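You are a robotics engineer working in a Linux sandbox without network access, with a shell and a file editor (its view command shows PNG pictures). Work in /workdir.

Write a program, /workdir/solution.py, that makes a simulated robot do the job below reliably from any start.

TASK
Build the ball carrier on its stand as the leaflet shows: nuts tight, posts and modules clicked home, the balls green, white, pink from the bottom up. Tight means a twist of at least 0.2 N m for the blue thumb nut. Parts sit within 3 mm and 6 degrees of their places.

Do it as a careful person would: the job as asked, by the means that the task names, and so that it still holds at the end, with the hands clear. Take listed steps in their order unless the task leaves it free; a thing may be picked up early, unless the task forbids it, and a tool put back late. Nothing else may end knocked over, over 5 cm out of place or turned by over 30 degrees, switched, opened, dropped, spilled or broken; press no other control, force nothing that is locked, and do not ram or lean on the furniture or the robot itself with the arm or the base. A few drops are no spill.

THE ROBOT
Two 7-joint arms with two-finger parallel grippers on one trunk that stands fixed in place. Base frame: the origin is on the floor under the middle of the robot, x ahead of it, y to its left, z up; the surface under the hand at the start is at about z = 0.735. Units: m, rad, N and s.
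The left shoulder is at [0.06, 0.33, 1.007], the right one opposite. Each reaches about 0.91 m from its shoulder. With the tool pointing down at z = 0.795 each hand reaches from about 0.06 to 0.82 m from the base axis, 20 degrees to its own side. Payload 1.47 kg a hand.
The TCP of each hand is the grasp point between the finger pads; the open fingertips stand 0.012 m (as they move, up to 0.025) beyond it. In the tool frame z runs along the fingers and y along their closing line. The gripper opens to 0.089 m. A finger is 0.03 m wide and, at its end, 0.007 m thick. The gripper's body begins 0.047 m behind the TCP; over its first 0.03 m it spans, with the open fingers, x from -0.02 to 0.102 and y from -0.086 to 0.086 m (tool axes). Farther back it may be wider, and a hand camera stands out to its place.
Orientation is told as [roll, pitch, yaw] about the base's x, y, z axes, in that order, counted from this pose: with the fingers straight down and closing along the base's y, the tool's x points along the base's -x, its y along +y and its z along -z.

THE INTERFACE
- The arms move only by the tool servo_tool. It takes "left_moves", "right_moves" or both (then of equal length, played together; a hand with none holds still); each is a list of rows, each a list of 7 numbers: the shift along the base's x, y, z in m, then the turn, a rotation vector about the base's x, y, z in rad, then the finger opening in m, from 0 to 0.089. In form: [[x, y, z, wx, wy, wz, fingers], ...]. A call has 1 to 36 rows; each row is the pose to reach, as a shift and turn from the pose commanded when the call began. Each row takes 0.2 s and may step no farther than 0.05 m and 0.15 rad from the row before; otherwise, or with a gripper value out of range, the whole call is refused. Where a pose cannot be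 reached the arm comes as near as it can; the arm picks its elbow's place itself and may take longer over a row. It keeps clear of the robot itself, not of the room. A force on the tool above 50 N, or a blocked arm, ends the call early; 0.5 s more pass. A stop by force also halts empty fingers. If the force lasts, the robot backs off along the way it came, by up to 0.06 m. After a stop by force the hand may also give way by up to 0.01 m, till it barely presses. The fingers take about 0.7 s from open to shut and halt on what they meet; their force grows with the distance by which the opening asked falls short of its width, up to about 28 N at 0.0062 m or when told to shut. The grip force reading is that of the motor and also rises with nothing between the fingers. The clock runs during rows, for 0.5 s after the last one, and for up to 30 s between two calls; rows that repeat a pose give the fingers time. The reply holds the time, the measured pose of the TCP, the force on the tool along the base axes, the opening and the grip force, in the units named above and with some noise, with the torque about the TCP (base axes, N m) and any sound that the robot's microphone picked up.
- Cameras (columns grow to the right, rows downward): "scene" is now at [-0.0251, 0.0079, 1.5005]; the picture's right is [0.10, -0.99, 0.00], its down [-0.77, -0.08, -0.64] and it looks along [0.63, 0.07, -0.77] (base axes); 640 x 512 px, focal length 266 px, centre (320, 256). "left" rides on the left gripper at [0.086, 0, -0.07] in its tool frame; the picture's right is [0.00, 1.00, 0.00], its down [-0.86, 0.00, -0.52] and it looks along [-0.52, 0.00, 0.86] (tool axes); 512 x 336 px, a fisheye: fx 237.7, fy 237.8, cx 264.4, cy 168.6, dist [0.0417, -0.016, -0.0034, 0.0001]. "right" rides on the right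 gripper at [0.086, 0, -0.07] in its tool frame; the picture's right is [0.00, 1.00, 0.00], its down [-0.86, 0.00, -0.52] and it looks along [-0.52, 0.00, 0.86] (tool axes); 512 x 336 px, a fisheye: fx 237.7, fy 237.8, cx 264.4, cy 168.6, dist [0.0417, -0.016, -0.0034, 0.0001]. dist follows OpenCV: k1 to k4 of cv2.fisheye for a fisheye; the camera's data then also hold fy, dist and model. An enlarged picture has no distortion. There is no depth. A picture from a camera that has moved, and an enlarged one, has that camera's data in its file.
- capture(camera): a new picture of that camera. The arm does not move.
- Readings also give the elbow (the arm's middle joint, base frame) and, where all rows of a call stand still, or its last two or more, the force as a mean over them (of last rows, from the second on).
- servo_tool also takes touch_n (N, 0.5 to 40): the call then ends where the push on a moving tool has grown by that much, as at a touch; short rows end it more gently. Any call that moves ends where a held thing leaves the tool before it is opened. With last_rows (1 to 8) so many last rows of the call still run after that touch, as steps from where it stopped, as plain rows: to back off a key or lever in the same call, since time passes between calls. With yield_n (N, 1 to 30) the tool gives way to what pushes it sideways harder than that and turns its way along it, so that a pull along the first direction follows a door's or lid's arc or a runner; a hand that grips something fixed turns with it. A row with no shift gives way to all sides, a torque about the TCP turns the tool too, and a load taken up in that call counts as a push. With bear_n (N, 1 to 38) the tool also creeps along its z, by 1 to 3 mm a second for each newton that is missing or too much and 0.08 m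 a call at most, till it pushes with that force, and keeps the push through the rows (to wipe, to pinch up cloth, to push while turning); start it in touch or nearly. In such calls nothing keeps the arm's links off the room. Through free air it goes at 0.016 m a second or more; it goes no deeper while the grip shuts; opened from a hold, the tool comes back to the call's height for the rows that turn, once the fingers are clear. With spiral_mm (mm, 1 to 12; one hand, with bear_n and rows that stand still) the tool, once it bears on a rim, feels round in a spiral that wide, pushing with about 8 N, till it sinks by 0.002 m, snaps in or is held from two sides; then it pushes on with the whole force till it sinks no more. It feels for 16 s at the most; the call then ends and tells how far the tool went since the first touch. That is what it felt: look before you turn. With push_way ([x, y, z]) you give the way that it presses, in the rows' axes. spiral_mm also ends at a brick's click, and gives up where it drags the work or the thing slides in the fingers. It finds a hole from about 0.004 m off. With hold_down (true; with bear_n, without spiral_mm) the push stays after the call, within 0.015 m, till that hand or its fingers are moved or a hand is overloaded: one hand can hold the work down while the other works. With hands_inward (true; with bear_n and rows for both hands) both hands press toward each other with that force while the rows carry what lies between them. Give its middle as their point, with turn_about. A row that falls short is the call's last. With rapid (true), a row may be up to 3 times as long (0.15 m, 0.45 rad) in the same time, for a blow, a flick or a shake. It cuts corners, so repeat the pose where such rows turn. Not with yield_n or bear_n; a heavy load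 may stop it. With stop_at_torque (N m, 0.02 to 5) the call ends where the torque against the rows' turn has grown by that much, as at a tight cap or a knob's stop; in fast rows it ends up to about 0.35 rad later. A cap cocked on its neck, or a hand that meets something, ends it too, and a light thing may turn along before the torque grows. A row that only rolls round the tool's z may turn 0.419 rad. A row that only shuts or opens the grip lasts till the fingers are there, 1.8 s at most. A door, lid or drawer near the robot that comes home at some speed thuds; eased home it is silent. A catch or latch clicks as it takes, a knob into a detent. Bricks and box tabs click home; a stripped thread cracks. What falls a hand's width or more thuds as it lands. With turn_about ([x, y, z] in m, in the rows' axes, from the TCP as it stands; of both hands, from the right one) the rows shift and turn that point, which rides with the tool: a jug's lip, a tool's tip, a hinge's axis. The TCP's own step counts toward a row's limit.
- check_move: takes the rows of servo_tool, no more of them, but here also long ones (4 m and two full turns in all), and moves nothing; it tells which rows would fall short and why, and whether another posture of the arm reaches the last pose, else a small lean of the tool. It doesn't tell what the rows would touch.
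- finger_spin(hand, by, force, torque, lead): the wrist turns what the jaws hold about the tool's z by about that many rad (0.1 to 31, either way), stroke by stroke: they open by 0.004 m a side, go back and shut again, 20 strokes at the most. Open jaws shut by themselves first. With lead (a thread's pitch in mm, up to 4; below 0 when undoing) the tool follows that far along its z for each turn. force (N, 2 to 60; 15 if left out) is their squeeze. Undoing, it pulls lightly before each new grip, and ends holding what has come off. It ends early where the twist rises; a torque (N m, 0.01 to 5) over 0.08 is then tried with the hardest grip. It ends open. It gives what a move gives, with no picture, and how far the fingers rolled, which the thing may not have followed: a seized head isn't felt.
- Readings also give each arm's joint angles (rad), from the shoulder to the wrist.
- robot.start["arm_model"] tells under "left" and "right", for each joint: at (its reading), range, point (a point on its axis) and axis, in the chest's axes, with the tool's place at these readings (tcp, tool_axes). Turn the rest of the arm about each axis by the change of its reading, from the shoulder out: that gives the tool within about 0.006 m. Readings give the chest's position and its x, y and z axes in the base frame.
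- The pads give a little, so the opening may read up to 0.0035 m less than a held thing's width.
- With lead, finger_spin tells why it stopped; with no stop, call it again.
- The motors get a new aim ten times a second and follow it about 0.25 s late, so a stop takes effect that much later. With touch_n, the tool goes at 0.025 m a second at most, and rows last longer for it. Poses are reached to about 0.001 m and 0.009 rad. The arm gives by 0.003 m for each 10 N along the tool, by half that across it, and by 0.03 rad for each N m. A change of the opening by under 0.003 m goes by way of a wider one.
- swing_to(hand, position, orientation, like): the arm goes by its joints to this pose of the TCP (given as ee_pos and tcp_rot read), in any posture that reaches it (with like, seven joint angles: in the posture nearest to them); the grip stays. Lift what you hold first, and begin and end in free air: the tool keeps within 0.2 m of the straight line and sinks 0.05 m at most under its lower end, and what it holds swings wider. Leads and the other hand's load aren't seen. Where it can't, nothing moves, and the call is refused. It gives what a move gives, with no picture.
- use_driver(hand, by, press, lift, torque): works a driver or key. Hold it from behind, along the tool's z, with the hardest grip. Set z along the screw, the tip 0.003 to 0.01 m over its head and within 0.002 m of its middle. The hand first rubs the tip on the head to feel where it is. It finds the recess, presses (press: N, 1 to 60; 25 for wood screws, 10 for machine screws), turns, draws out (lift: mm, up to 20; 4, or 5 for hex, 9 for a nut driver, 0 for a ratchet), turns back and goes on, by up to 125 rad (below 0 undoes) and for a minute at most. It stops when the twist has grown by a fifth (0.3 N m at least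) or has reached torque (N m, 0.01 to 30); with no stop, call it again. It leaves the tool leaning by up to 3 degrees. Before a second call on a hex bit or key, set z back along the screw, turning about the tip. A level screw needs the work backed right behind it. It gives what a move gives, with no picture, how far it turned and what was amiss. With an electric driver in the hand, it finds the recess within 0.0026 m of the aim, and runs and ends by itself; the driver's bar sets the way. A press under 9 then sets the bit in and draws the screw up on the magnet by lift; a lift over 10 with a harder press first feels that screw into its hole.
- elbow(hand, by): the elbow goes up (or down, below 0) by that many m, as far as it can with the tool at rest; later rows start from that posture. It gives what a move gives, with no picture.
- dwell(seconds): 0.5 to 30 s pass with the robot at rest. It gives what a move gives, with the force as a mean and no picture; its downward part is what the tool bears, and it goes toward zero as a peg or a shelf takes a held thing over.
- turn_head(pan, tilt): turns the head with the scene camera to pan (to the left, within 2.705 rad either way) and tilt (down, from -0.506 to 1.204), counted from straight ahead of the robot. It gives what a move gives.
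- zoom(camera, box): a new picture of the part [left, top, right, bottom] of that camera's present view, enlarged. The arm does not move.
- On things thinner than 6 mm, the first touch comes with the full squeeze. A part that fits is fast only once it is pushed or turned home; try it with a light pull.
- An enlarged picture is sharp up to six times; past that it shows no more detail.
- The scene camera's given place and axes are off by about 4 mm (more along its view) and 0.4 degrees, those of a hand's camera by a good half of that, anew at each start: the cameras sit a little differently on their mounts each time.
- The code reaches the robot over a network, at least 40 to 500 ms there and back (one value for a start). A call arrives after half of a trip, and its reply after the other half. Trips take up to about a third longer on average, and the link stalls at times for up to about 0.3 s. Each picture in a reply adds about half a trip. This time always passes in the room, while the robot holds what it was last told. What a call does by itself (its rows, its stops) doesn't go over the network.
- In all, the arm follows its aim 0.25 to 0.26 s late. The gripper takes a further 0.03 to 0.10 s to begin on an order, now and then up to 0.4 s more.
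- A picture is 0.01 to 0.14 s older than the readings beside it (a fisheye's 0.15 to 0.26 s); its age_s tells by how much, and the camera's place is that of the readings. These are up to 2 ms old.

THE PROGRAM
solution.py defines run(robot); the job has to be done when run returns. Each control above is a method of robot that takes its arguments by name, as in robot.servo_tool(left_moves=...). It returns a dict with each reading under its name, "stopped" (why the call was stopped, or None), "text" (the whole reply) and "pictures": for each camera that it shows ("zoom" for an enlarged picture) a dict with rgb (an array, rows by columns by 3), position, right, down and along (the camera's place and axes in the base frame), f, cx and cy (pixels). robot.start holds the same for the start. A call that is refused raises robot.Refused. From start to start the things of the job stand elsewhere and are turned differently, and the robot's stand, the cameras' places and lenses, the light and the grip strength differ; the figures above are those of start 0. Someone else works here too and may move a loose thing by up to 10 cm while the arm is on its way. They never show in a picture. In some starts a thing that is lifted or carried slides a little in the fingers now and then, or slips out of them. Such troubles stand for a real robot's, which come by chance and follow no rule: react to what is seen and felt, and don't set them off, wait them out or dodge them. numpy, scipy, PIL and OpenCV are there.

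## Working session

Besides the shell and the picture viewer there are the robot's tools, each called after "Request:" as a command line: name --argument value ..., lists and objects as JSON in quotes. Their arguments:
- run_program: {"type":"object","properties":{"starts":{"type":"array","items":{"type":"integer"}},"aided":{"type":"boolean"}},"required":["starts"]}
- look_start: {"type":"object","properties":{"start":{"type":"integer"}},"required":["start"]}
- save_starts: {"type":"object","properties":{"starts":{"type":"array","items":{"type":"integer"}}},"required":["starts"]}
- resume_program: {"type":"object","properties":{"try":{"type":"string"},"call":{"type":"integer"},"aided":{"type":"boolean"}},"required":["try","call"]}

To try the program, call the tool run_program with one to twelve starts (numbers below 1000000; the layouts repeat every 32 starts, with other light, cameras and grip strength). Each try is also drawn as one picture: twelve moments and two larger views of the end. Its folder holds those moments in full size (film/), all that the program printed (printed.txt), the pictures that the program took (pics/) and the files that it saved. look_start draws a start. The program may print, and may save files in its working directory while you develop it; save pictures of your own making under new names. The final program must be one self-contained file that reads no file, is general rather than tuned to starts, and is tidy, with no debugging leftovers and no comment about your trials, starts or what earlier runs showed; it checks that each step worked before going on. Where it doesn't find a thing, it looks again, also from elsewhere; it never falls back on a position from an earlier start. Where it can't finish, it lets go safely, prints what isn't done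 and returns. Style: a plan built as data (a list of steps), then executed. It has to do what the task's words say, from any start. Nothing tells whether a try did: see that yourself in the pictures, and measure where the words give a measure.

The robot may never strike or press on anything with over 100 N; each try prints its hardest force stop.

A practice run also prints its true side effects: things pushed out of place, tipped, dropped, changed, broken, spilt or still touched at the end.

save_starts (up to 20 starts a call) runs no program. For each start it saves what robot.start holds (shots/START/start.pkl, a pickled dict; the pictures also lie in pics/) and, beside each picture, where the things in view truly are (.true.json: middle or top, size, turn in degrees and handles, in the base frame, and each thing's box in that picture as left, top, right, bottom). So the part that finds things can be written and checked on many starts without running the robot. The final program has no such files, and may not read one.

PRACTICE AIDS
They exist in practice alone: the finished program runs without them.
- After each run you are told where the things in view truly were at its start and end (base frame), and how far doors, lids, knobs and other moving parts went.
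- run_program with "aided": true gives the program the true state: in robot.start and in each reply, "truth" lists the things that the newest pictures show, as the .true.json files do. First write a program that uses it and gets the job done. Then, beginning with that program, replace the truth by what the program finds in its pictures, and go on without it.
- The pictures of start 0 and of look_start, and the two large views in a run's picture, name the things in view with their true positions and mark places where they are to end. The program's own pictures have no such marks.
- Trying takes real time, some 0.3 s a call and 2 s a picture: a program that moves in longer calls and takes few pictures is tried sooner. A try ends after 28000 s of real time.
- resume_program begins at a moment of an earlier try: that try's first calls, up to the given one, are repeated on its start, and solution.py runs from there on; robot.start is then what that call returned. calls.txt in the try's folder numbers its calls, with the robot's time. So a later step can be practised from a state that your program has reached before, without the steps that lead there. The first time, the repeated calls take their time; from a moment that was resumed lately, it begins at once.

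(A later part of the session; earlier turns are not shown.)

```bash
cd /workdir && cat src/30_vision.py src/35_search.py
```

```text
# ------------------------------------------------------------------ vision

# Warmth (log red/blue) and greenness of each colour, counted from the bench top's own,
# and the range of its brightness as a multiple of the bench top's.
COLOURS = {
    "yellow": (1.30, 0.42, 0.3, 9), "orange": (1.35, 0.02, 0.3, 9), "red": (1.10, -0.40, 0.2, 9),
    "purple": (0.30, -0.43, 0.1, 0.85), "pink": (0.41, -0.31, 0.55, 9),
    "green": (0.25, 0.44, 0.2, 9), "teal": (-0.28, 0.28, 0.15, 9), "blue": (-0.60, -0.03, 0.15, 9),
    "wood": (0.70, 0.06, 0.3, 9), "brass": (0.62, 0.13, 0.3, 9), "cream": (0.26, 0.025, 0.55, 9),
    "white": (0.18, 0.0, 0.6, 9), "pale": (0.19, 0.06, 0.5, 9), "grey": (0.12, 0.05, 0.5, 9),
}
GREEN_WEIGHT = 1.5


class View:
    """A picture, with its camera's pose (right, down, along) corrected for the mount's error."""

    def __init__(self, picture, mount=None, bench=None):
        self.picture = picture
        axes = np.column_stack([picture["right"], picture["down"], picture["along"]])
        self.given = pose(picture["position"], rotation=Rotation.from_matrix(axes).as_matrix())
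        self.remount(np.eye(4) if mount is None else mount)
        self.rgb = cv2.GaussianBlur(picture["rgb"].astype(np.float32), (0, 0), 0.7) + 8
        self.bench = self.bench_colour() if bench is None else bench
        self.fields = {}
        self.jaws = []

    def remount(self, mount):
        self.frame = self.given @ mount
        self.eye = self.frame[:3, 3]

    def bench_colour(self):
        """The colour of the bench top, which is the bluish part of a wide picture."""
        pixels = self.rgb[::4, ::4].reshape(-1, 3)
        pixels = pixels[pixels.mean(1) > 0.55 * np.percentile(pixels.mean(1), 80)]
        blueness = pixels[:, 2] / pixels[:, 0]
        low, high = np.percentile(blueness, [72, 92])
        return np.median(pixels[(blueness >= low) & (blueness <= high)], axis=0)

    def project(self, points):
        """Pixel coordinates of points in the base frame."""
        picture = self.picture
        local = (points - self.eye) @ self.frame[:3, :3]
        scale = 1 / np.maximum(local[..., 2], 1e-6)
        if picture.get("model") == "fisheye":
            off = np.maximum(length(local[..., :2]), 1e-9)
            angle = np.arctan2(off, local[..., 2])
            scale = angle * np.polyval([*picture["dist"][::-1], 1], angle ** 2) / off
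        focal = [picture["f"], picture.get("fy", picture["f"])]
        return local[..., :2] * scale[..., None] * focal + [picture["cx"], picture["cy"]]

    def shows(self, points, border=2):
        pixels = self.project(points)
        size = np.array(self.rgb.shape[1::-1])
        return np.all((pixels > border) & (pixels < size - border), axis=-1)

    def covered(self, points, others):
        """Which of the points, all at one height, fall on other things that are not far below them."""
        mask = np.zeros(self.rgb.shape[:2], np.uint8)
        for shape, frame in others:
            for solid in shape.solids:
                skin = apply(frame, solid_skin(solid, max(solid.half) / 3))
                if not solid.bore and skin[:, 2].max() > points[..., 2].min() - 0.012 and self.shows(skin).any():
                    cv2.fillConvexPoly(mask, cv2.convexHull(self.project(skin).astype(np.int32)), 1)
        return cv2.remap(mask, self.project(points).astype(np.float32), None, cv2.INTER_NEAREST) > 0

    def pixel_size(self, point):
        return length(point - self.eye) / self.picture["f"]

    def field(self, colour, blur=0):
        """How much each pixel looks like the colour, from 0 to 1."""
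        if (colour, blur) not in self.fields:
            self.fields[colour, blur] = (cv2.GaussianBlur(self.field(colour), (0, 0), blur) if blur
                                         else likeness(self.rgb / self.bench, colour))
        return self.fields[colour, blur]

    def sample(self, colours, points, blur=0):
        """The fields' values at the points, whose first axis goes with the colours."""
        pixels = (self.project(points) - 0.5).astype(np.float32).reshape(len(points), -1, 2)
        values = np.zeros(pixels.shape[:2], np.float32)
        for colour in set(colours):
            rows = colours == colour
            values[rows] = cv2.remap(self.field(colour, blur), pixels[rows], None,
                                     cv2.INTER_LINEAR, borderMode=cv2.BORDER_REPLICATE)
        return values.reshape(points.shape[:-1])


def likeness(relative, colour):
    if colour.startswith("not "):
        return 1 - likeness(relative, colour[4:])
    bright = relative.mean(-1)
    red, green, blue = np.moveaxis(np.log(relative), -1, 0)
    warm, greenish = red - blue, GREEN_WEIGHT * (green - (red + blue) / 2)
    if colour == "bench":
        return ((np.hypot(warm, greenish) < 0.11) & (bright > 0.5)).astype(np.float32)
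    if colour == "dark":
        return (np.clip((0.85 - bright) / 0.55, 0, 1)
                * np.clip((0.55 - np.hypot(warm, greenish)) / 0.2, 0, 1)).astype(np.float32)
    a, b, darkest, brightest = COLOURS[colour]
    b *= GREEN_WEIGHT
    strength = np.hypot(a, b)
    along = (warm * a + greenish * b) / strength
    aside = (warm * b - greenish * a) / (0.3 * np.maximum(along, strength) + 0.03)
    result = np.clip(along / strength, 0, 1) * np.exp(-aside ** 4)
    result *= np.clip((1.45 * strength + 0.15 - along) / 0.1, 0, 1)
    result *= np.clip((bright - darkest) / 0.1, 0, 1) * np.clip((brightest - bright) / 0.2, 0, 1)
    return result.astype(np.float32)


def outline(view, shape, frame, others=()):
    """Points, outward normals and colours of the edges of a shape that a view should show."""
    cores, tangents, first, second, rounding, colours, marks = shape.edges
    cores = apply(frame, cores)
    tangents, first, second = (v @ frame[:3, :3].T for v in (tangents, first, second))
    rays = unit(cores - view.eye)
    normals = unit(np.cross(tangents, rays))
    normals *= np.sign(dot(normals, np.where(marks[:, None], second, first + second)))[:, None]
    points = cores + rounding[:, None] * normals
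    keep = np.where(marks, dot(first, rays) < -0.2, dot(first, rays) * dot(second, rays) < 0)
    keep &= view.shows(points, 5)
    points, normals, rays, colours, marks = (v[keep] for v in (points, normals, rays, colours, marks))
    beside = points + np.where(marks[:, None], -1.5 * rays, 0.8 * normals) * MM
    keep = shape.struck(frame, beside, -rays) < 0
    behind = shape.struck(frame, beside, rays)
    keep &= marks | (behind < 0) | (shape.solid_colours[behind] != colours)
    for other, other_frame in [*others, *view.jaws]:
        keep[keep] = other.struck(other_frame, (beside - 2 * MM * rays)[keep], -rays[keep]) < 0
    return points[keep], normals[keep], colours[keep]


def edge_offsets(view, points, normals, colours, reach):
    """How far along each normal the colour ends in the picture, and how clearly."""
    step = max(0.7 * view.pixel_size(points.mean(0)), 0.1 * MM)
    count = int(reach / step) + 2
    gap = max(2, int(round(0.35 * MM / step)))
    offsets = np.arange(-count - gap, count + gap + 1) * step
    values = view.sample(colours, points[:, None] + offsets[:, None] * normals[:, None])
    drops = sum(values[:, gap - k:-gap - k] - np.roll(values, -k, 1)[:, gap:-gap]
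                for k in range(1, gap + 1)) / gap
    offsets = offsets[gap:-gap]
    best = np.argmax(drops * (1 - 0.4 * (offsets / offsets[-1]) ** 2), axis=1)
    inner = np.clip(best, 1, len(offsets) - 2)
    before, peak, after = (drops[np.arange(len(points)), inner + k] for k in (-1, 0, 1))
    shift = np.clip((before - after) / np.minimum(2 * (before - 2 * peak + after), -1e-6), -1, 1)
    return offsets[inner] + shift * step, np.clip((peak - 0.06) / 0.12, 0, 1) * (best == inner)


def robust_step(jacobian, offsets, weights, scale, spread_of, away):
    """Least squares that ignores outliers, with each unknown held to its prior by spread_of."""
    prior = np.diag((0.3 * MM / np.asarray(spread_of)) ** 2)
    step = np.zeros(len(prior))
    for widen in (3, 2, 1.4, 1, 1):
        trust = weights * np.clip(1 - ((offsets - jacobian @ step) / (scale * widen)) ** 2, 0, 1) ** 2
        step = np.linalg.solve(jacobian.T @ (trust[:, None] * jacobian) + prior,
                               jacobian.T @ (trust * offsets) - prior @ away)
    return step


LYING = (1, 1, 1e-5, 1e-5, 1e-5, 1)      # how freely a fit may shift and turn a thing


def fit(views, shape, start, freedom=LYING, others=(), reaches=(3, 2, 1.2, 1.2), axes=np.eye(3)):
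    """Refine a pose against the views' edges. Gives it with the share of edges that agree.

    freedom holds the spread allowed along and about the given axes.
    """
    frame, away = start, np.zeros(6)
    for reach in reaches:
        rows, offsets, weights, tolerance = [], [], [], 0.5 * MM
        for view in views:
            points, normals, colours = outline(view, shape, frame, others)
            if len(points):
                found, clear = edge_offsets(view, points, normals, colours, reach * MM)
                rows.append(np.hstack([normals @ axes, np.cross(points - frame[:3, 3], normals) @ axes]))
                offsets.append(found)
                weights.append(clear)
                tolerance = max(tolerance, view.pixel_size(frame[:3, 3]))
        if sum(map(len, rows)) < 12:
            return start, 0.0
        rows, offsets, weights = map(np.concatenate, (rows, offsets, weights))
        step = robust_step(rows, offsets, weights, max(reach * MM / 2, tolerance), freedom, away)
        frame, away = moved(frame, axes @ step[:3], axes @ step[3:]), away + step
    return frame, float(np.mean(weights * (np.abs(offsets - rows @ step) < tolerance)))


def match(view, shape, guess, shift, yaws=(0.0,), others=(), grain=None):
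    """Try a shape at shifts and yaws round a guess; gives the best pose and its score."""
    grain = grain or max(shift / 9, 1.3 * view.pixel_size(guess[:3, 3]))
    blur = round(0.6 * grain / view.pixel_size(guess[:3, 3]) * 2) / 2
    line = np.arange(-np.ceil(shift / grain), np.ceil(shift / grain) + 1) * grain
    shifts = np.stack(np.meshgrid(line, line, [0.0]), -1).reshape(-1, 3)
    best = guess, 0.0
    for yaw in yaws:
        frame = moved(guess, rotation_vector=UP * yaw)
        points, normals, colours = outline(view, shape, frame, others)
        if len(points) < 12:
            continue
        few = slice(None, None, len(points) // 160 + 1)
        points, normals, colours = points[few, None] + shifts, normals[few, None], colours[few]
        drops = (view.sample(colours, points - grain * normals, blur)
                 - view.sample(colours, points + grain * normals, blur))
        scores = np.clip(drops, -0.2, 0.5).mean(0) * 2
        if scores.max() > best[1]:
            best = moved(frame, shifts[scores.argmax()]), float(scores.max())
    return best


def calibrate(views, shape, start, others=()):
    """The error of a camera's mount, from views of one level thing from several sides."""
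    mount, frame, away = np.eye(4), start, np.zeros(9)
    spread_of = [1, 1, 1] + [5 * MM] * 3 + [0.01] * 3
    own = [fit([view], shape, match(view, shape, start, 9 * MM, np.radians([-2, 0, 2]), others)[0],
               (1, 1, 3 * MM, 1e-5, 1e-5, 1), others)[0] for view in views]
    for stage in range(5):
        rows, offsets, weights = [], [], []
        for view, own_frame in zip(views, own):
            seen_at = own_frame if stage == 0 else frame
            points, normals, colours = outline(view, shape, seen_at, others)
            found, clear = edge_offsets(view, points, normals, colours, 1.2 * MM)
            modelled = apply(frame @ inverse(seen_at), points)
            axes = view.frame[:3, :3]
            rows.append(np.hstack([normals[:, :2], np.cross(points - frame[:3, 3], normals)[:, 2:],
                                   -normals @ axes, -np.cross(points - view.eye, normals) @ axes]))
            offsets.append(found + dot(points - modelled, normals))
            weights.append(clear)
        rows, offsets, weights = map(np.concatenate, (rows, offsets, weights))
        step = robust_step(rows, offsets, weights, (6 if stage == 0 else 0.6) * MM, spread_of, away)
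        frame, away = moved(frame, [*step[:2], 0], UP * step[2]), away + step
        mount = mount @ pose(step[3:6], rotation=turn(step[6:]))
        for view in views:
            view.remount(mount)
    return mount, frame, float(np.mean(weights * (np.abs(offsets - rows @ step) < 0.5 * MM)))
def stitched(left, right):
    """One picture from two overlapping enlargements of the same view."""
    offset = left["cx"] - right["cx"]
    height, width = left["rgb"].shape[:2]
    rgb = cv2.warpAffine(right["rgb"].astype(np.float32), np.float32([[1, 0, offset], [0, 1, 0]]),
                         (int(width + offset), height), flags=cv2.INTER_CUBIC)
    overlap = slice(int(offset) + 2, width)
    rgb *= left["rgb"][:, overlap].mean() / rgb[:, overlap].mean()
    seam = int(width + offset) // 2
    rgb[:, :seam] = left["rgb"][:, :seam]
    return dict(left, rgb=np.clip(rgb, 0, 255))


def level_grid(centre, half_spans, grain):
    xs, ys = (np.arange(-int(half / grain), int(half / grain) + 1) * grain for half in half_spans)
    return centre + np.stack(np.meshgrid(xs, ys, [0.0], indexing="ij"), -1)[:, :, 0]


def stencils(view, shape, frame, grain):
    """For each colour, where a shape shows it and where it should end, on the level of its middle."""
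    patch = level_grid(apply(frame, shape.middle), [1.3 * shape.radius + 4 * grain] * 2, grain)
    rays = unit(patch - view.eye).reshape(-1, 3)
    struck = shape.struck(frame, np.broadcast_to(view.eye, rays.shape), rays).reshape(patch.shape[:2])
    insides = {colour: (struck >= 0) & (shape.solid_colours[struck] == colour)
               for colour in set(shape.solid_colours) if colour and not colour.startswith("not ")}
    rims = {colour: (cv2.dilate(inside.astype(np.uint8), np.ones((7, 7))) > 0) & (struck < 0)
            for colour, inside in insides.items()}
    inner, outer = (max(1, sum(mask.sum() for mask in masks.values())) for masks in (insides, rims))
    return {colour: (insides[colour] / inner - 0.8 * rims[colour] / outer).astype(np.float32)
            for colour in insides}


def search(view, name, centre, half_spans, others=(), count=4):
    """The likeliest poses of a thing lying in an area, best first, each with a score from 0 to 1."""
    shape, folds = SHAPES[name], FOLDS.get(name, 0)
    grain = float(np.clip(shape.radius / 14, 2 * MM, 8 * MM))
    centre = np.array([*centre[:2], TABLE_Z])
    grid = level_grid(centre + UP * shape.middle[2], half_spans, grain)
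    open_to_view = view.shows(grid) & ~view.covered(grid, others)
    pitch = np.pi / (8 if shape.radius < 0.06 else 20)
    yaws = np.arange(0, 2 * np.pi / folds, pitch) if folds else [0.0]
    fields, scores = {}, []
    for yaw in yaws:
        total = 0
        for colour, stencil in stencils(view, shape, pose(centre, yaw), grain).items():
            if colour not in fields:
                fields[colour] = view.sample(np.full(len(grid), colour), grid, 1) * open_to_view
            total = total + cv2.filter2D(fields[colour], -1, stencil, borderType=cv2.BORDER_CONSTANT)
        scores.append(total)
    best_yaw, scores = np.argmax(scores, 0), np.max(scores, 0)
    peaks = np.argwhere((scores >= cv2.dilate(scores, np.ones((11, 11)))) & (scores > 0.12))
    found = []
    for cell in sorted(map(tuple, peaks), key=lambda cell: -scores[cell])[:count]:
        tries = []
        for yaw in yaws[best_yaw[cell]] + np.array([0, np.pi] if folds == 1 else [0]):
            guess = pose(grid[cell] - turn(UP * yaw) @ shape.middle, yaw)
            tries.append(locate(view, name, guess, 4 * grain, pitch, others))
        frame, share = max(tries, key=lambda tried: tried[1])
        found.append((frame, float(np.sqrt(share * scores[cell]))))
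    return sorted(found, key=lambda one: -one[1])


def locate(view, name, guess, shift, angle, others=(), freedom=LYING):
    """The pose of a thing that lies within that shift and angle of a guess, and how well it fits."""
    shape = SHAPES[name]
    yaws = angle * spread(1, 1, 5) if name in FOLDS else [0]
    guess = match(view, shape, guess, shift, yaws, others)[0]
    reach = max(view.pixel_size(guess[:3, 3]) / MM, 0.8)
    return fit([view], shape, guess, freedom, others, np.array([3.5, 2.2, 1.5, 1.5]) * reach)
```

```bash
cd /workdir && cat src/40_arm.py src/50_world.py
```

```text
# -------------------------------------------------------------------- arms

POINTING_DOWN = np.diag([-1.0, 1.0, -1.0])
CAMERA = pose([0.086, 0.0, -0.07], rotation=np.array(
    [[0.0, -0.8557, -0.5174], [1.0, 0.0, 0.0], [0.0, -0.5174, 0.8557]]))
OPEN = 0.089
FINGER_HALF = 15                            # half a finger's width, mm
UPPER_ARM, FOREARM, FOREARM_RADIUS = 0.2977, 0.3512, 0.06
WRIST_BACK, WRIST_ASIDE = 0.247, 0.076      # the wrist's pivot, from the TCP
FOREARM_KINK = 0.2225                       # between the forearm and its rolling axis


def tip_reach(opening):
    """How far the fingertips stand beyond the TCP."""
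    return float(np.interp(opening, [0.0, 0.014, 0.034, 0.054, 0.07, 0.089],
                           [0.0245, 0.0252, 0.0248, 0.0223, 0.0188, 0.0125]))


@lru_cache(maxsize=None)
def jaws_shape(opening_mm):
    """The two fingers with their knuckles, in the tool's frame."""
    jaw, tip = opening_mm / 2, tip_reach(opening_mm * MM) / MM
    knuckle = 54 + 0.72 * jaw
    return Shape([block("", (0, side * (jaw + thick / 2), tip - (near + far) / 2), (2 * FINGER_HALF, thick, far - near))
                  for thick, near, far in ((7.5, 0, 4), (10.5, 4, 8), (13, 8, 42)) for side in BOTH]
                 + [block("", (0, side * (jaw + knuckle) / 2, (tip - 128) / 2), (18, knuckle - jaw, tip + 52))
                    for side in BOTH])


HAND_BODY = Shape([block("", (0, 0, -62.5), (40, 104, 29), 4), block("", (-9, 0, -116), (92, 104, 78), 8),
                   block("", (92, 0, -81), (28, 28, 28)), block("", (65, 0, -108), (70, 26, 46)),
                   rod("", (0, 0, -222), 88, 134)])


@lru_cache(maxsize=None)
def hand_shape(opening_mm):
    """The whole gripper with its camera and the wrist."""
    return Shape(jaws_shape(opening_mm).solids + HAND_BODY.solids)


def tool_axes(yaw, lean=(0, 0, 0)):
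    """The axes of a tool that points down at this yaw and is then leant by a rotation vector."""
    return turn(lean) @ turn(UP * yaw) @ POINTING_DOWN


def yaw_and_lean(tool):
    axis = np.cross(-UP, tool[:3, 2])
    lean = unit(axis) * np.arctan2(length(axis), -tool[2, 2])
    return yaw_of(turn(-lean) @ tool[:3, :3] @ POINTING_DOWN), lean


def backed(tool, distance):
    """The tool drawn back along its own axis."""
    return moved(tool, -distance * tool[:3, 2])


def glide(start, end, step=0.04, angle=0.12):
    """Poses on the straight, shortest way from start (left out) to end."""
    shift, twist = end[:3, 3] - start[:3, 3], turn_between(start, end)
    count = int(max(length(shift) / step, length(twist) / angle)) + 1
    return [moved(start, shift * k / count, twist * k / count) for k in range(1, count + 1)]


@dataclass
class Posture:
    elbow: np.ndarray
    wrist: np.ndarray
    slack: float        # how much farther the arm could stretch
    bend: float         # between forearm and tool; the wrist is singular at 0
    roll: float         # of the last joint; it ends just short of 0 and of a full turn

    def workable(self, slack=0.006, roll=0.2):
        return (self.slack > slack and self.slack < 0.47 and 0.22 < self.bend < 2.4
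                and roll < self.roll < 2 * np.pi - roll)


class Arm:
    """One arm with its gripper and camera."""

    def __init__(self, link, side):
        self.link, self.side = link, side
        self.sign = 1 if side == "left" else -1
        self.shoulder = np.array([0.06, self.sign * 0.33, 1.007])
        self.aim = self.tool
        self.opening, self.parked = OPEN, False
        self.mount = np.eye(4)
        self.bench = View(link.robot.start["pictures"][side]).bench
        self.lens = link.robot.start["pictures"][side]

    def reading(self, name):
        return np.array(self.link.readings[f"{self.side}_{name}"])

    @property
    def tool(self):
        axes = Rotation.from_euler("xyz", self.reading("tcp_rot")).as_matrix() @ POINTING_DOWN
        return pose(self.reading("ee_pos"), rotation=axes)

    @property
    def width(self):
        return float(self.reading("gripper_width"))

    def bearing(self, point):
        return np.arctan2(*(point - self.shoulder)[1::-1])

    def posture(self, tool):
        """How the arm stands, elbow up, with the tool at that pose."""
        axis = tool[:3, 2]
        forearm = unit(self.shoulder - tool[:3, 3]) * [1, 1, 0]
        for _ in range(4):
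            aside = unit(forearm - axis * (forearm @ axis))
            wrist = tool[:3, 3] - WRIST_BACK * axis + WRIST_ASIDE * aside
            span = length(self.shoulder - wrist)
            inward = (self.shoulder - wrist) / span
            upward = unit(UP - inward * inward[2])
            rise = np.arccos(np.clip((span ** 2 + FOREARM ** 2 - UPPER_ARM ** 2) / (2 * span * FOREARM), -1, 1))
            forearm = inward * np.cos(rise + FOREARM_KINK) + upward * np.sin(rise + FOREARM_KINK)
        elbow = wrist + FOREARM * (inward * np.cos(rise) + upward * np.sin(rise))
        bend = np.arccos(np.clip(-forearm @ axis, -1, 1))
        if np.cross(forearm, axis) @ np.cross(inward, upward) > 0:
            bend = -bend
        roll = np.arctan2(aside @ tool[:3, 1], aside @ tool[:3, 0]) % (2 * np.pi)
        return Posture(elbow, wrist, UPPER_ARM + FOREARM - span, bend, roll)

    def sweep(self, start, end, roll=None):
        """Poses from start (left out) to end that turn the wrist the way its end stops allow."""
        (yaw0, lean0), (yaw1, lean1) = yaw_and_lean(start), yaw_and_lean(end)
        roll = self.posture(start).roll if roll is None else roll
        expected = (self.posture(end).roll - roll + self.bearing(end[:3, 3]) - self.bearing(start[:3, 3]))
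        twist = expected + wrap(yaw1 - yaw0 - expected)
        shift = end[:3, 3] - start[:3, 3]
        count = int(max(length(shift) / 0.035, (abs(twist) + length(lean1 - lean0)) / 0.13)) + 1
        return [pose(start[:3, 3] + shift * t, rotation=tool_axes(yaw0 + twist * t, lean0 + (lean1 - lean0) * t))
                for t in np.arange(1, count + 1) / count]

    @property
    def roll(self):
        return np.pi + self.sign * self.reading("joint angles")[6]

    def follow(self, poses, still=0, **options):
        """Lead the tool through the poses. Gives None, or why it stopped short."""
        poses = list(poses) + [poses[-1]] * still
        while poses:
            rows = []
            for target in poses[:36]:
                twist = turn_between(self.aim, target)
                if rows and length(twist) > 2.9:
                    break
                rows.append([*map(float, target[:3, 3] - self.aim[:3, 3]), *map(float, twist), self.opening])
            reply = self.link.call("servo_tool", **{f"{self.side}_moves": rows}, **options)
            trouble = reply["stopped"] or ("out of reach" if "out of reach" in reply["text"] else None)
            self.aim = self.tool if trouble or "bear_n" in options else poses[len(rows) - 1]
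            if trouble:
                return trouble
            poses = poses[len(rows):]
        return None

    def slide(self, target, step=0.03, still=0, **options):
        return self.follow(glide(self.aim, target, step), still, **options)

    def settle(self, target, within=0.6 * MM, lever=0.03, tries=5):
        """Nudge the tool till its readings say that it stands at the target."""
        for _ in range(tries):
            off = length(target[:2, 3] - self.tool[:2, 3]) + lever * length(turn_between(self.tool, target))
            if off < within and abs(target[2, 3] - self.tool[2, 3]) < 2 * within:
                break
            self.aim = self.tool
            self.slide(target, still=2)
        self.aim = target

    def set_fingers(self, opening, rows=1):
        self.opening = float(np.clip(opening, 0.0, OPEN))
        return self.follow([self.aim] * rows)

    def look(self, points, border=8):
        """An enlarged view of the points through this arm's camera."""
        camera = self.tool @ CAMERA
        lens = dict(self.lens, position=camera[:3, 3], right=camera[:3, 0], down=camera[:3, 1], along=camera[:3, 2])
        pixels = View(lens, bench=self.bench).project(points)
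        view = View(self.link.zoom(self.side, pixels, border, self.lens), self.mount, self.bench)
        view.jaws = [(jaws_shape(round(self.width / MM)), self.tool)]
        return view


class Link:
    """The robot's controls, with the newest readings and sounds."""

    def __init__(self, robot):
        self.robot = robot
        self.readings = robot.start

    def call(self, control, **arguments):
        reply = getattr(self.robot, control)(**arguments)
        if "left_ee_pos" in reply:
            self.readings = reply
        return reply

    def zoom(self, camera, pixels, border, lens):
        """An enlarged picture of the box round these pixels."""
        size = np.array(lens["rgb"].shape[1::-1])
        middle = np.clip((pixels.min(0) + pixels.max(0)) / 2, 24, size - 24)
        half = np.maximum((pixels.max(0) - pixels.min(0)) / 2 + border, 40)
        box = [*np.maximum(middle - half, 0), *np.minimum(middle + half, size)]
        return self.call("zoom", camera=camera, box=[int(v) for v in box])["pictures"]["zoom"]
# ------------------------------------------------------- world and planning

LOOK_BACK = 0.07        # how far before a grasp the hand stops to look
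LIFT = 0.03             # how far a part goes straight up before it travels
LET_GO = 0.007          # how much the jaws open to leave a part
MARGIN = 0.018          # what a travelling hand keeps from everything
CRUISE_Z = 0.8          # nothing travels lower
CHEAP = 0.1             # costs that differ by less count as the same


class Trouble(Exception):
    """A move went wrong; it can be tried again after a fresh look round."""


@dataclass(eq=False)
class Thing:
    name: str
    frame: np.ndarray
    state: str = "loose"        # or "fixed", "held", "lost", "built"

    @property
    def shape(self):
        return SHAPES[self.name]

    @property
    def middle(self):
        return apply(self.frame, self.shape.middle)

    @property
    def skin(self):
        return apply(self.frame, self.shape.skin)


class World:
    """What is known to stand on the bench."""

    def __init__(self):
        self.things = []

    def named(self, name, state=None):
        return [thing for thing in self.things if thing.name == name and state in (None, thing.state)]

    def one(self, name):
        return self.named(name)[0]

    def standing(self, *left_out):
        return [thing for thing in self.things if thing.state not in ("held", "lost") and thing not in left_out]

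    def others(self, *left_out):
        return [(thing.shape, thing.frame) for thing in self.standing(*left_out)]

    def cloud(self, *left_out):
        return np.vstack([thing.skin for thing in self.standing(*left_out)])


@dataclass
class Grasp:
    tool: np.ndarray        # in the part's frame
    width: float
    kind: tuple             # grasps of one kind differ only by a symmetry of the part
    lean: float             # of the part in the hand, degrees
    cost: float
    reach: float            # how far the fingers go in from where they could first meet the part


@lru_cache(maxsize=None)
def grasps_of(name):
    """All the ways to take a part, cheapest first."""
    result = []
    for rank, grip in enumerate(GRIPS[name]):
        for yaw, roll, lean in product(grip.yaws, grip.rolls, (0, -10, 10, -20, 20, -30, 30, -42, 42)):
            axes = tool_axes(np.radians(yaw)) @ turn(np.radians([roll, 0, 0])) @ turn(np.radians([0, lean, 0]))
            slope, steep = abs(axes[2, 0]), -axes[2, 2]
            too_low = grip.floor - (grip.middle[2] - grip.depth * steep - FINGER_HALF * slope)
            aside = np.clip(too_low / max(slope, 1e-6), 0, 9) * (slope > 1e-6)
            depth = grip.depth - max(0, too_low - aside * slope) / steep
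            shift = axes @ [aside * np.sign(axes[2, 0]), 0, depth - tip_reach(grip.width * MM) / MM]
            kind = (rank, yaw % (360 // FOLDS[name]) if name in FOLDS else 0, lean)
            result.append(Grasp(pose((grip.middle + shift) * MM, rotation=axes), grip.width * MM,
                                () if name.endswith("ball") else kind, lean,
                                0.4 * rank + (lean / 16) ** 2 + (roll / 22) ** 2,
                                (depth + FINGER_HALF * slope - grip.middle[2]) * MM + SHAPES[name].high[2]))
    return sorted(result, key=lambda grasp: grasp.cost)


def lowest(shape, frame):
    """How high above the bench a shape begins."""
    return apply(frame, shape.hull)[:, 2].min() - TABLE_Z


def clearance(arm, tool, opening, cloud, load=None, enough=0.02):
    """How far the hand, the forearm and a load (its shape and pose in the hand) keep from a cloud."""
    gap = hand_shape(round(opening / MM)).gap(tool, cloud, min(enough, lowest(HAND_BODY, tool)))
    if load:
        gap = load[0].gap(tool @ load[1], cloud, gap) if gap > 0 else gap
    posture = arm.posture(tool)
    tall = cloud[cloud[:, 2] > posture.wrist[2] - 0.09] - posture.wrist
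    forearm = unit(posture.elbow - posture.wrist)
    beside = tall - np.clip(tall @ forearm, 0, FOREARM)[:, None] * forearm
    return min(gap, length(beside).min(initial=1) - FOREARM_RADIUS)


def around(cloud, point):
    """The part of a cloud that a hand working at the point could meet."""
    return cloud[length(cloud[:, :2] - point[:2]) < 0.15 + 1.5 * (cloud[:, 2] - TABLE_Z)]


def strain(arm, tools):
    """A cost for how near the arm comes to its limits at these poses; infinite beyond them."""
    postures = [arm.posture(tool) for tool in tools]
    if not all(posture.workable() for posture in postures):
        return np.inf
    return max(max(0, 1 - posture.slack / 0.035) ** 2 * 3 + max(0, abs(posture.roll - np.pi) - 2.3) * 2
               + max(0, 0.45 - posture.bend) * 5 for posture in postures)


def crowding(gap):
    return (max(0, 6 * MM - gap) / (2.5 * MM)) ** 2


def pick_cost(arm, thing, grasp, cloud):
    """The cost of taking a thing in that way, and the opening with which to come down on it."""
    tool = thing.frame @ grasp.tool
    lifted = moved(tool, UP * LIFT)
    cost = strain(arm, [tool, backed(tool, LOOK_BACK), lifted])
    if cost == np.inf or hand_shape(round(grasp.width / MM) + 5).gap(tool, thing.skin, MM) < 0:
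        return np.inf, None
    if any(thing.shape.gap(moved(thing.frame, UP * rise), cloud, MM) < 0 for rise in (0.015, LIFT)):
        return np.inf, None
    best = np.inf, None
    for spare in (14 * MM, 8 * MM):
        opening = grasp.width + spare
        if clearance(arm, tool, opening, cloud, enough=2 * MM) > 1.2 * MM:
            gap = min(clearance(arm, at, opening, cloud, enough=6 * MM)
                      for at in (backed(tool, 5 * MM), backed(tool, 0.03), backed(tool, LOOK_BACK), lifted))
            if gap > 1.5 * MM:
                best = min(best, (cost + crowding(min(gap, spare / 2)), opening))
            if gap >= 6 * MM:
                break
    return best


def place_cost(arm, grasp, berth, cloud):
    """The cost of bringing a part, held in that way, down to a berth."""
    tool = berth.frame @ grasp.tool
    hover = moved(tool, UP * berth.hover)
    if berth.spun and grasp.lean:
        return np.inf
    cost = strain(arm, [tool, hover, backed(tool, LOOK_BACK)])
    opening = grasp.width + LET_GO
    if cost == np.inf or clearance(arm, tool, opening, cloud, enough=MM) < 0.5 * MM:
        return np.inf
    poses = [moved(tool, UP * 5 * MM), hover, backed(tool, 0.025), backed(tool, LOOK_BACK)]
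    poses += [moved(poses[0], rotation_vector=UP * yaw) for yaw in np.arange(1, 8 * berth.spun) * np.pi / 4]
    gap = min(clearance(arm, at, opening, cloud, enough=6 * MM) for at in poses)
    return cost + crowding(gap) if gap > MM else np.inf


@dataclass
class Berth:
    """Where a part is let go, and from how far above it comes down."""
    frame: np.ndarray
    hover: float = 0.03
    spun: bool = False


@dataclass
class Move:
    arm: Arm
    thing: Thing
    pick: Grasp
    opening: float
    place: Grasp
    cost: float


def best_move(arms, thing, berth, cloud, bound=np.inf):
    """The cheapest way for one hand to take a thing and, if a berth is given, bring it there."""
    best, places = None, {}
    round_thing = around(cloud, thing.middle)
    for pick, arm in product(grasps_of(thing.name), arms):
        if pick.cost + places.get((arm, pick.kind), [0])[0] >= bound - CHEAP:
            continue
        cost, opening = pick_cost(arm, thing, pick, round_thing)
        if pick.cost + cost < bound:
            if (arm, pick.kind) not in places:
                places[arm, pick.kind] = best_place(arm, thing.name, pick.kind, berth, cloud) if berth else (0, None)
            total = pick.cost + cost + places[arm, pick.kind][0]
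            if total < bound:
                best, bound = Move(arm, thing, pick, opening, places[arm, pick.kind][1], total), total
    return best


def best_place(arm, name, kind, berth, cloud):
    best, cloud = (np.inf, None), around(cloud, berth.frame[:3, 3])
    for grasp in grasps_of(name):
        if grasp.kind == kind and grasp.cost < best[0] - CHEAP:
            best = min(best, (grasp.cost + place_cost(arm, grasp, berth, cloud), grasp), key=lambda one: one[0])
    return best


def raised(arm, tool, height):
    """The tool lifted to at least that height, and drawn in as far as the arm's reach asks for."""
    tool = moved(tool, UP * max(0, height - tool[2, 3]))
    inward = unit((arm.shoulder - tool[:3, 3]) * [1, 1, 0])
    for _ in range(30):
        if arm.posture(tool).slack > 0.005:
            break
        tool = moved(tool, 0.01 * inward)
    return tool


def route(arm, start, goal, roll, opening, cloud, load=None):
    """Poses that lead up from start, across and down to goal as low as is safe, or None."""
    ends = [clearance(arm, end, opening, cloud, load, MARGIN) for end in (start, goal)]
    best, least = None, 0.6 * MARGIN
    hanging = max(end[2, 3] - TABLE_Z - lowest(load[0], end @ load[1]) for end in (start, goal)) if load else 0
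    for height in np.arange(max(min(start[2, 3], goal[2, 3]), CRUISE_Z + max(hanging, 0.025)), 1.3, 0.035):
        first, last = raised(arm, start, height), raised(arm, goal, height)
        legs = [glide(start, first, 0.02), arm.sweep(first, last, roll), glide(last, goal, 0.02)]
        spare = np.inf
        for leg, allowance in ((1, 0), (0, MARGIN - ends[0]), (2, MARGIN - ends[1])):
            for tool in legs[leg]:
                if spare < least or not arm.posture(tool).workable(0, -1):
                    spare = -np.inf
                    break
                spare = min(spare, clearance(arm, tool, opening, cloud, load, MARGIN) + allowance)
        if spare > least:
            best, least = legs[0] + [first] + legs[1] + [last] + legs[2], spare
        if least > 0.9 * MARGIN:
            break
    return best
```

```bash
cd /workdir && cat src/60_plan.py src/70_eyes.py
```

```text
# -------------------------------------------------------------------- plan

@dataclass(frozen=True)
class Step:
    """One part of the leaflet; measures are in mm."""
    part: str
    base: str           # the thing that it is aimed at
    place: tuple        # in the base's frame
    joint: str          # "rest", "click", "thread" or "fall"
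    entry: float        # how far above its place it first meets the carrier
    release: float = 0  # how far above its place it is let go

    def target(self, world):
        """The part's final pose, whether or not its base is in place yet."""
        base = world.one(self.base)
        frame = base.frame if base.state in ("fixed", "built") else PLAN[turn_of(self.base)].target(world)
        return frame @ pose(np.multiply(self.place, MM))

    def berth(self, world):
        return Berth(moved(self.target(world), UP * self.release * MM),
                     (self.entry - self.release + 14) * MM, self.joint == "thread")


PLAN = [
    Step("chassis", "stand", (0, 0, 22), "rest", 9),
    *[Step("wheelset", "chassis", (x, 0, -11.5), "fall", 11, 5) for x in AXLES_X],
    Step("deck", "chassis", (0, 0, 24), "rest", 22),
    *[Step("nut", "deck", (x, 0, 10), "thread", 12) for x in STUDS_X],
    Step("headlamp", "deck", (-116, 0, 10), "click", 6),
    Step("motor", "deck", (110, 0, 10), "click", 6),
    Step("battery", "deck", (38, 0, 10), "click", 6),
    Step("receiver", "deck", (38, 0, 34), "click", 6),
    *[Step("post", "deck", (RACK_X + x, y, 10), "click", 9) for x, y in SQUARE],
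    Step("teal frame", "deck", (RACK_X, 0, 80), "fall", 105, 45),
    Step("purple frame", "deck", (RACK_X, 0, 162), "rest", 23),
    Step("green ball", "deck", (RACK_X, 0, 10), "fall", 160, 149),
    Step("white ball", "deck", (RACK_X, 0, 62), "fall", 108, 97),
    Step("pink ball", "deck", (RACK_X, 0, 114), "fall", 56, 45),
    Step("cross", "deck", (RACK_X, 0, 172), "rest", 13),
]


def turn_of(name):
    """The index of the last step that takes a part of that name."""
    return max(index for index, step in enumerate(PLAN) if step.part == name)
# ------------------------------------------------------------------ looking

WORK_AREA = np.array([[0.24, -0.5], [0.92, 0.66]])
FIXTURES = ("post holder", "ball tray", "wheel tray")
HOLDER_X = (-69, -23, 23, 69)
SURE = 0.55                                  # a search's score that leaves no doubt
PROPPED = (1, 1, 6 * MM, 0.04, 0.04, 1)      # the freedom of a thing that may lie on a tray


class Mover:
    """Takes the hands from place to place, one at a time and clear of all that is known."""

    def __init__(self, link, world):
        self.link, self.world = link, world
        self.arms = [Arm(link, side) for side in ("left", "right")]

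    def travel(self, arm, goal, load=None):
        for other in self.arms:
            if other is not arm:
                self.park(other)
        arm.aim = arm.tool
        cloud = self.world.cloud() if self.world.things else np.zeros((0, 3))
        path = route(arm, arm.aim, goal, arm.roll, max(arm.opening, arm.width), cloud, load)
        if path is None:
            raise Trouble("no clear way for the hand")
        arm.parked = False
        stop = arm.follow(path, still=1)
        if stop and (stop != "out of reach" or length(arm.tool[:3, 3] - goal[:3, 3]) > 0.01):
            raise Trouble(stop)

    def park(self, arm):
        """Take an arm out of the way and out of the head's view, with its elbow up."""
        if arm.parked:
            return
        arm.aim, yaw = arm.tool, arm.sign * 2.6
        goal = pose([0.27, arm.sign * 0.54, 1.08], rotation=tool_axes(yaw))
        cloud = self.world.cloud() if self.world.things else np.zeros((0, 3))
        arm.follow(route(arm, arm.aim, goal, arm.roll, arm.opening, cloud)
                   or glide(arm.aim, backed(arm.aim, LOOK_BACK)))
        if length(arm.tool[:3, 3] - goal[:3, 3]) > 0.1:
            raise Trouble("the hand did not get clear")
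        if abs(arm.reading("joint angles")[2]) > 0.5:
            self.link.call("swing_to", hand=arm.side, position=list(goal[:3, 3]), orientation=[0, 0, yaw],
                           like=[-0.78, -0.6, 0, 2.25, 0, 1.5, -1.3])
        arm.parked = True

    def vantage(self, arms, point, distance, yaws=np.arange(0, 360, 30)):
        """A hand and its pose for a steep look at the point; the yaws count from the arm's bearing."""
        best, cloud = (np.inf, None, None), around(self.world.cloud(), point)
        ray = np.array([-0.375, 0, 0.927])
        for lean, yaw, arm in product((0, 20, -20, 40, -40), yaws, arms):
            axes = tool_axes(arm.bearing(point) + np.radians(yaw)) @ turn([0, np.radians(lean), 0])
            tool = pose(point - axes @ (CAMERA[:3, 3] + distance * ray), rotation=axes)
            cost = (lean / 25) ** 2 + 10 * (1 + (axes @ ray)[2]) + strain(arm, [tool]) + 0.3 * arm.parked
            if cost < best[0] and clearance(arm, tool, OPEN, cloud) > MARGIN:
                best = cost, arm, tool
        return best[1:]


class Lookout:
    """Keeps the world up to date by the head's camera and the hands'."""

    def __init__(self, link, world, mover):
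        self.link, self.world, self.mover = link, world, mover
        self.mount = np.eye(4)
        self.lens = self.view = None

    def overview(self):
        """The whole work area from the head, with the arms out of the way."""
        for arm in self.mover.arms:
            self.mover.park(arm)
        if self.lens is None:
            self.link.call("turn_head", pan=0.08, tilt=0.9)
            self.lens = self.link.call("capture", camera="scene")["pictures"]["scene"]
        corners = View(self.lens).project(np.array([[x, y, TABLE_Z] for x, y in product(*WORK_AREA.T)]))
        (left, top), (right, bottom) = corners.min(0).astype(int), corners.max(0).astype(int)
        width = int(0.56 * (right - left))
        top = (top + bottom) // 2 - int(0.45 * width)
        tiles = [self.link.call("zoom", camera="scene", box=[int(x), int(top), int(x + width), int(top + 0.8 * width)])
                 for x in (left, right - width)]
        self.view = View(stitched(*(tile["pictures"]["zoom"] for tile in tiles)), self.mount)
        return self.view

    def peek(self, arms, point, distance, radius, **options):
        """A hand's view of a patch of the bench, or None if no hand gets there."""
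        arm, tool = self.mover.vantage(arms, point, distance, **options)
        if arm is None:
            return None
        arm.opening = OPEN
        self.mover.travel(arm, tool)
        return arm.look(point + radius * np.array([[1, 0, 0], [-1, 0, 0], [0, 1, 0], [0, -1, 0]]))

    def spot(self, view, name, centre, half_spans, least=SURE, itself=None):
        """The pose of a thing of that name in a view, at a place that no other is known to fill."""
        known = self.world.standing(itself)
        for frame, score in search(view, name, centre, half_spans, self.world.others(itself)):
            body = apply(frame, SHAPES[name].skin[::5])
            if score > least and all(other.shape.gap(other.frame, body, MM) > -6 * MM and (
                    other.name != name or length(other.frame[:3, 3] - frame[:3, 3]) > 0.02) for other in known):
                return frame
        return None

    def seek(self, name, itself=None):
        """The pose of a thing: looked for from the head, then by the hands all over the work area."""
        centre, half_spans = WORK_AREA.mean(0), np.ptp(WORK_AREA, axis=0) / 2
        frame = self.spot(self.view, name, centre, half_spans, SURE, itself)
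        if frame is not None:
            return frame
        patches = [np.array([x, y, TABLE_Z]) for x in (0.72, 0.42) for y in (-0.27, 0.05, 0.4)]
        hint = self.spot(self.view, name, centre, half_spans, 0.35, itself)
        for patch in patches if hint is None else [hint[:3, 3], *patches]:
            view = self.peek(self.mover.arms, patch, 0.36, 0.22)
            frame = view and self.spot(view, name, patch, (0.22, 0.22), SURE, itself)
            if frame is not None:
                return frame
        raise Trouble(f"the {name} is nowhere to be seen")

    def survey(self):
        """Find the fixtures and all the parts, and set the cameras right."""
        world, view = self.world, self.overview()
        world.things.clear()
        world.things.append(Thing("stand", self.seek("stand"), "fixed"))
        for aside in (0.01, 0.8):
            guess = pose(world.one("stand").frame[:3, 3] + [0.145, aside, 0])
            frame = locate(view, "leaflet", guess, 0.09, 0.15)[0]
            world.things.append(Thing("leaflet", locate(view, "leaflet", frame, 0.02, 0.04)[0], "fixed"))
        for name in FIXTURES:
            world.things.append(Thing(name, self.seek(name), "fixed"))
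        world.things += [Thing("post", world.one("post holder").frame @ pose([x * MM, 0, 0.015])) for x in HOLDER_X]
        unseen = [step.part for step in PLAN if step.part != "post"] + ["gear"]
        for name in sorted(unseen, key=lambda name: name == "white ball"):
            frame = self.spot(view, name, WORK_AREA.mean(0), np.ptp(WORK_AREA, axis=0) / 2)
            if frame is not None:
                world.things.append(Thing(name, frame, "fixed" if name == "gear" else "loose"))
                unseen.remove(name)
        if "deck" in unseen:
            world.things.append(Thing("deck", self.seek("deck")))
            unseen.remove("deck")
        for arm in self.mover.arms[::-1]:
            self.calibrate_hand(arm)
        self.calibrate_head()
        for name in unseen:
            if name != "gear":
                world.things.append(Thing(name, self.seek(name)))

    def calibrate_hand(self, arm):
        """Measure how a hand's camera sits, by looking at both ends of the deck from two sides."""
        deck = self.world.one("deck")
        for _ in range(3):
            views = [self.peek([arm], apply(deck.frame, [x, 0, 0.01]), 0.19, 0.085, yaws=yaws)
                     for x, yaws in ((-0.06, (90, 60)), (0.06, (90, 60)), (0.06, (270, 240)), (-0.06, (270, 240)))]
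            views = [view for view in views if view]
            if len(views) > 2:
                others = self.world.others(deck)
                start = locate(views[0], "deck", deck.frame, 0.025, 0.05, others)[0]
                mount, frame, share = calibrate(views, deck.shape, start, others)
                log("calibrated", arm.side, len(views), share, mount[:3, 3] / MM, np.degrees(turn_between(np.eye(4), mount)), frame)
                if share > 0.6:
                    arm.mount = mount
                    return
            self.refresh()
        raise Trouble("a hand's camera could not be set right")

    def calibrate_head(self):
        """Correct the head's camera, and all that it found, by what the hands see of the fixtures."""
        eye, axes = self.view.eye, self.view.frame[:3, :3]
        rows, offsets, measured = [], [], {}
        for thing in map(self.world.one, ("wheel tray", "stand", "post holder")):
            view = self.peek(self.mover.arms, thing.middle, 0.2 if thing.name == "stand" else 0.3, thing.shape.radius + 0.02)
            frame, share = locate(view, thing.name, thing.frame, 0.025, 0.04, self.world.others(thing)) if view else (None, 0)
            log("fixture", thing.name, share, frame, thing.frame)
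            if share > 0.4:
                measured[thing] = frame
                for end in (thing.shape.low, thing.shape.high):
                    seen, true = apply(thing.frame, end), apply(frame, end)
                    for normal in np.linalg.svd([seen - eye])[2][1:]:
                        rows.append(np.hstack([normal @ axes, np.cross(seen - eye, normal) @ axes]))
                        offsets.append((true - seen) @ normal)
        if self.world.one("stand") not in measured:
            raise Trouble("the stand could not be measured")
        step = robust_step(np.array(rows), np.array(offsets), 0.1, 0.03, [4 * MM] * 3 + [0.007] * 3, np.zeros(6))
        change = self.view.frame @ pose(step[:3], rotation=turn(step[3:])) @ inverse(self.view.frame)
        self.mount = self.mount @ pose(step[:3], rotation=turn(step[3:]))
        self.view.remount(self.mount)
        for thing in self.world.things:
            ray = apply(change, thing.middle) - self.view.eye
            shift = self.view.eye + ray * (thing.middle[2] - self.view.eye[2]) / ray[2] - thing.middle
            thing.frame = measured.get(thing, moved(thing.frame, shift, UP * yaw_of(change)))
        for post, x in zip(self.world.named("post"), HOLDER_X):
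            post.frame = self.world.one("post holder").frame @ pose([x * MM, 0, 0.015])

    def refresh(self):
        """Check from the head that the loose parts lie where they were; look for those that do not."""
        view = self.overview()
        for thing in self.world.things:
            if thing.state == "loose" and thing.name != "post":
                share = locate(view, thing.name, thing.frame, 5 * MM, 0.04, self.world.others(thing))[1]
                if share < 0.45:
                    frame = self.spot(view, thing.name, thing.middle, (0.16, 0.16), SURE, thing)
                    log("doubt", thing.name, share, thing.frame, frame)
                    thing.frame = thing.frame if frame is None else frame
        for thing in self.world.things:
            if thing.state == "lost":
                thing.frame, thing.state = self.seek(thing.name, thing), "loose"
                log("found", thing.name, thing.frame)

    def inspect(self, arm, thing):
        """Measure a loose thing from close by. Tells whether it is there."""
        view = arm.look(apply(thing.frame, thing.shape.hull), 22)
        others = self.world.others(thing)
        if thing.name == "post":
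            frame, share = locate(view, "post", thing.frame, 4 * MM, 0, others, (1, 1, MM, 0.02, 0.02, 1e-5))
        else:
            found = search(view, thing.name, thing.middle, (thing.shape.radius + 0.02,) * 2, others, 2)
            frame, share = found[0] if found else (thing.frame, 0)
            if any(tray.shape.gap(tray.frame, apply(frame, thing.shape.skin), MM) < MM
                   for tray in map(self.world.one, FIXTURES)):
                frame, share = fit([view], thing.shape, frame, PROPPED if thing.name in FOLDS else PROPPED[:3] + (1e-5,) * 3, others)
        log("inspect", thing.name, share, frame, thing.frame)
        if share > 0.45:
            off = yaw_of(frame) - yaw_of(thing.frame)
            same = off - wrap(off, 2 * np.pi / FOLDS[thing.name]) if thing.name in FOLDS else off
            thing.frame = frame @ pose(yaw=-same)
        return share > 0.45
```

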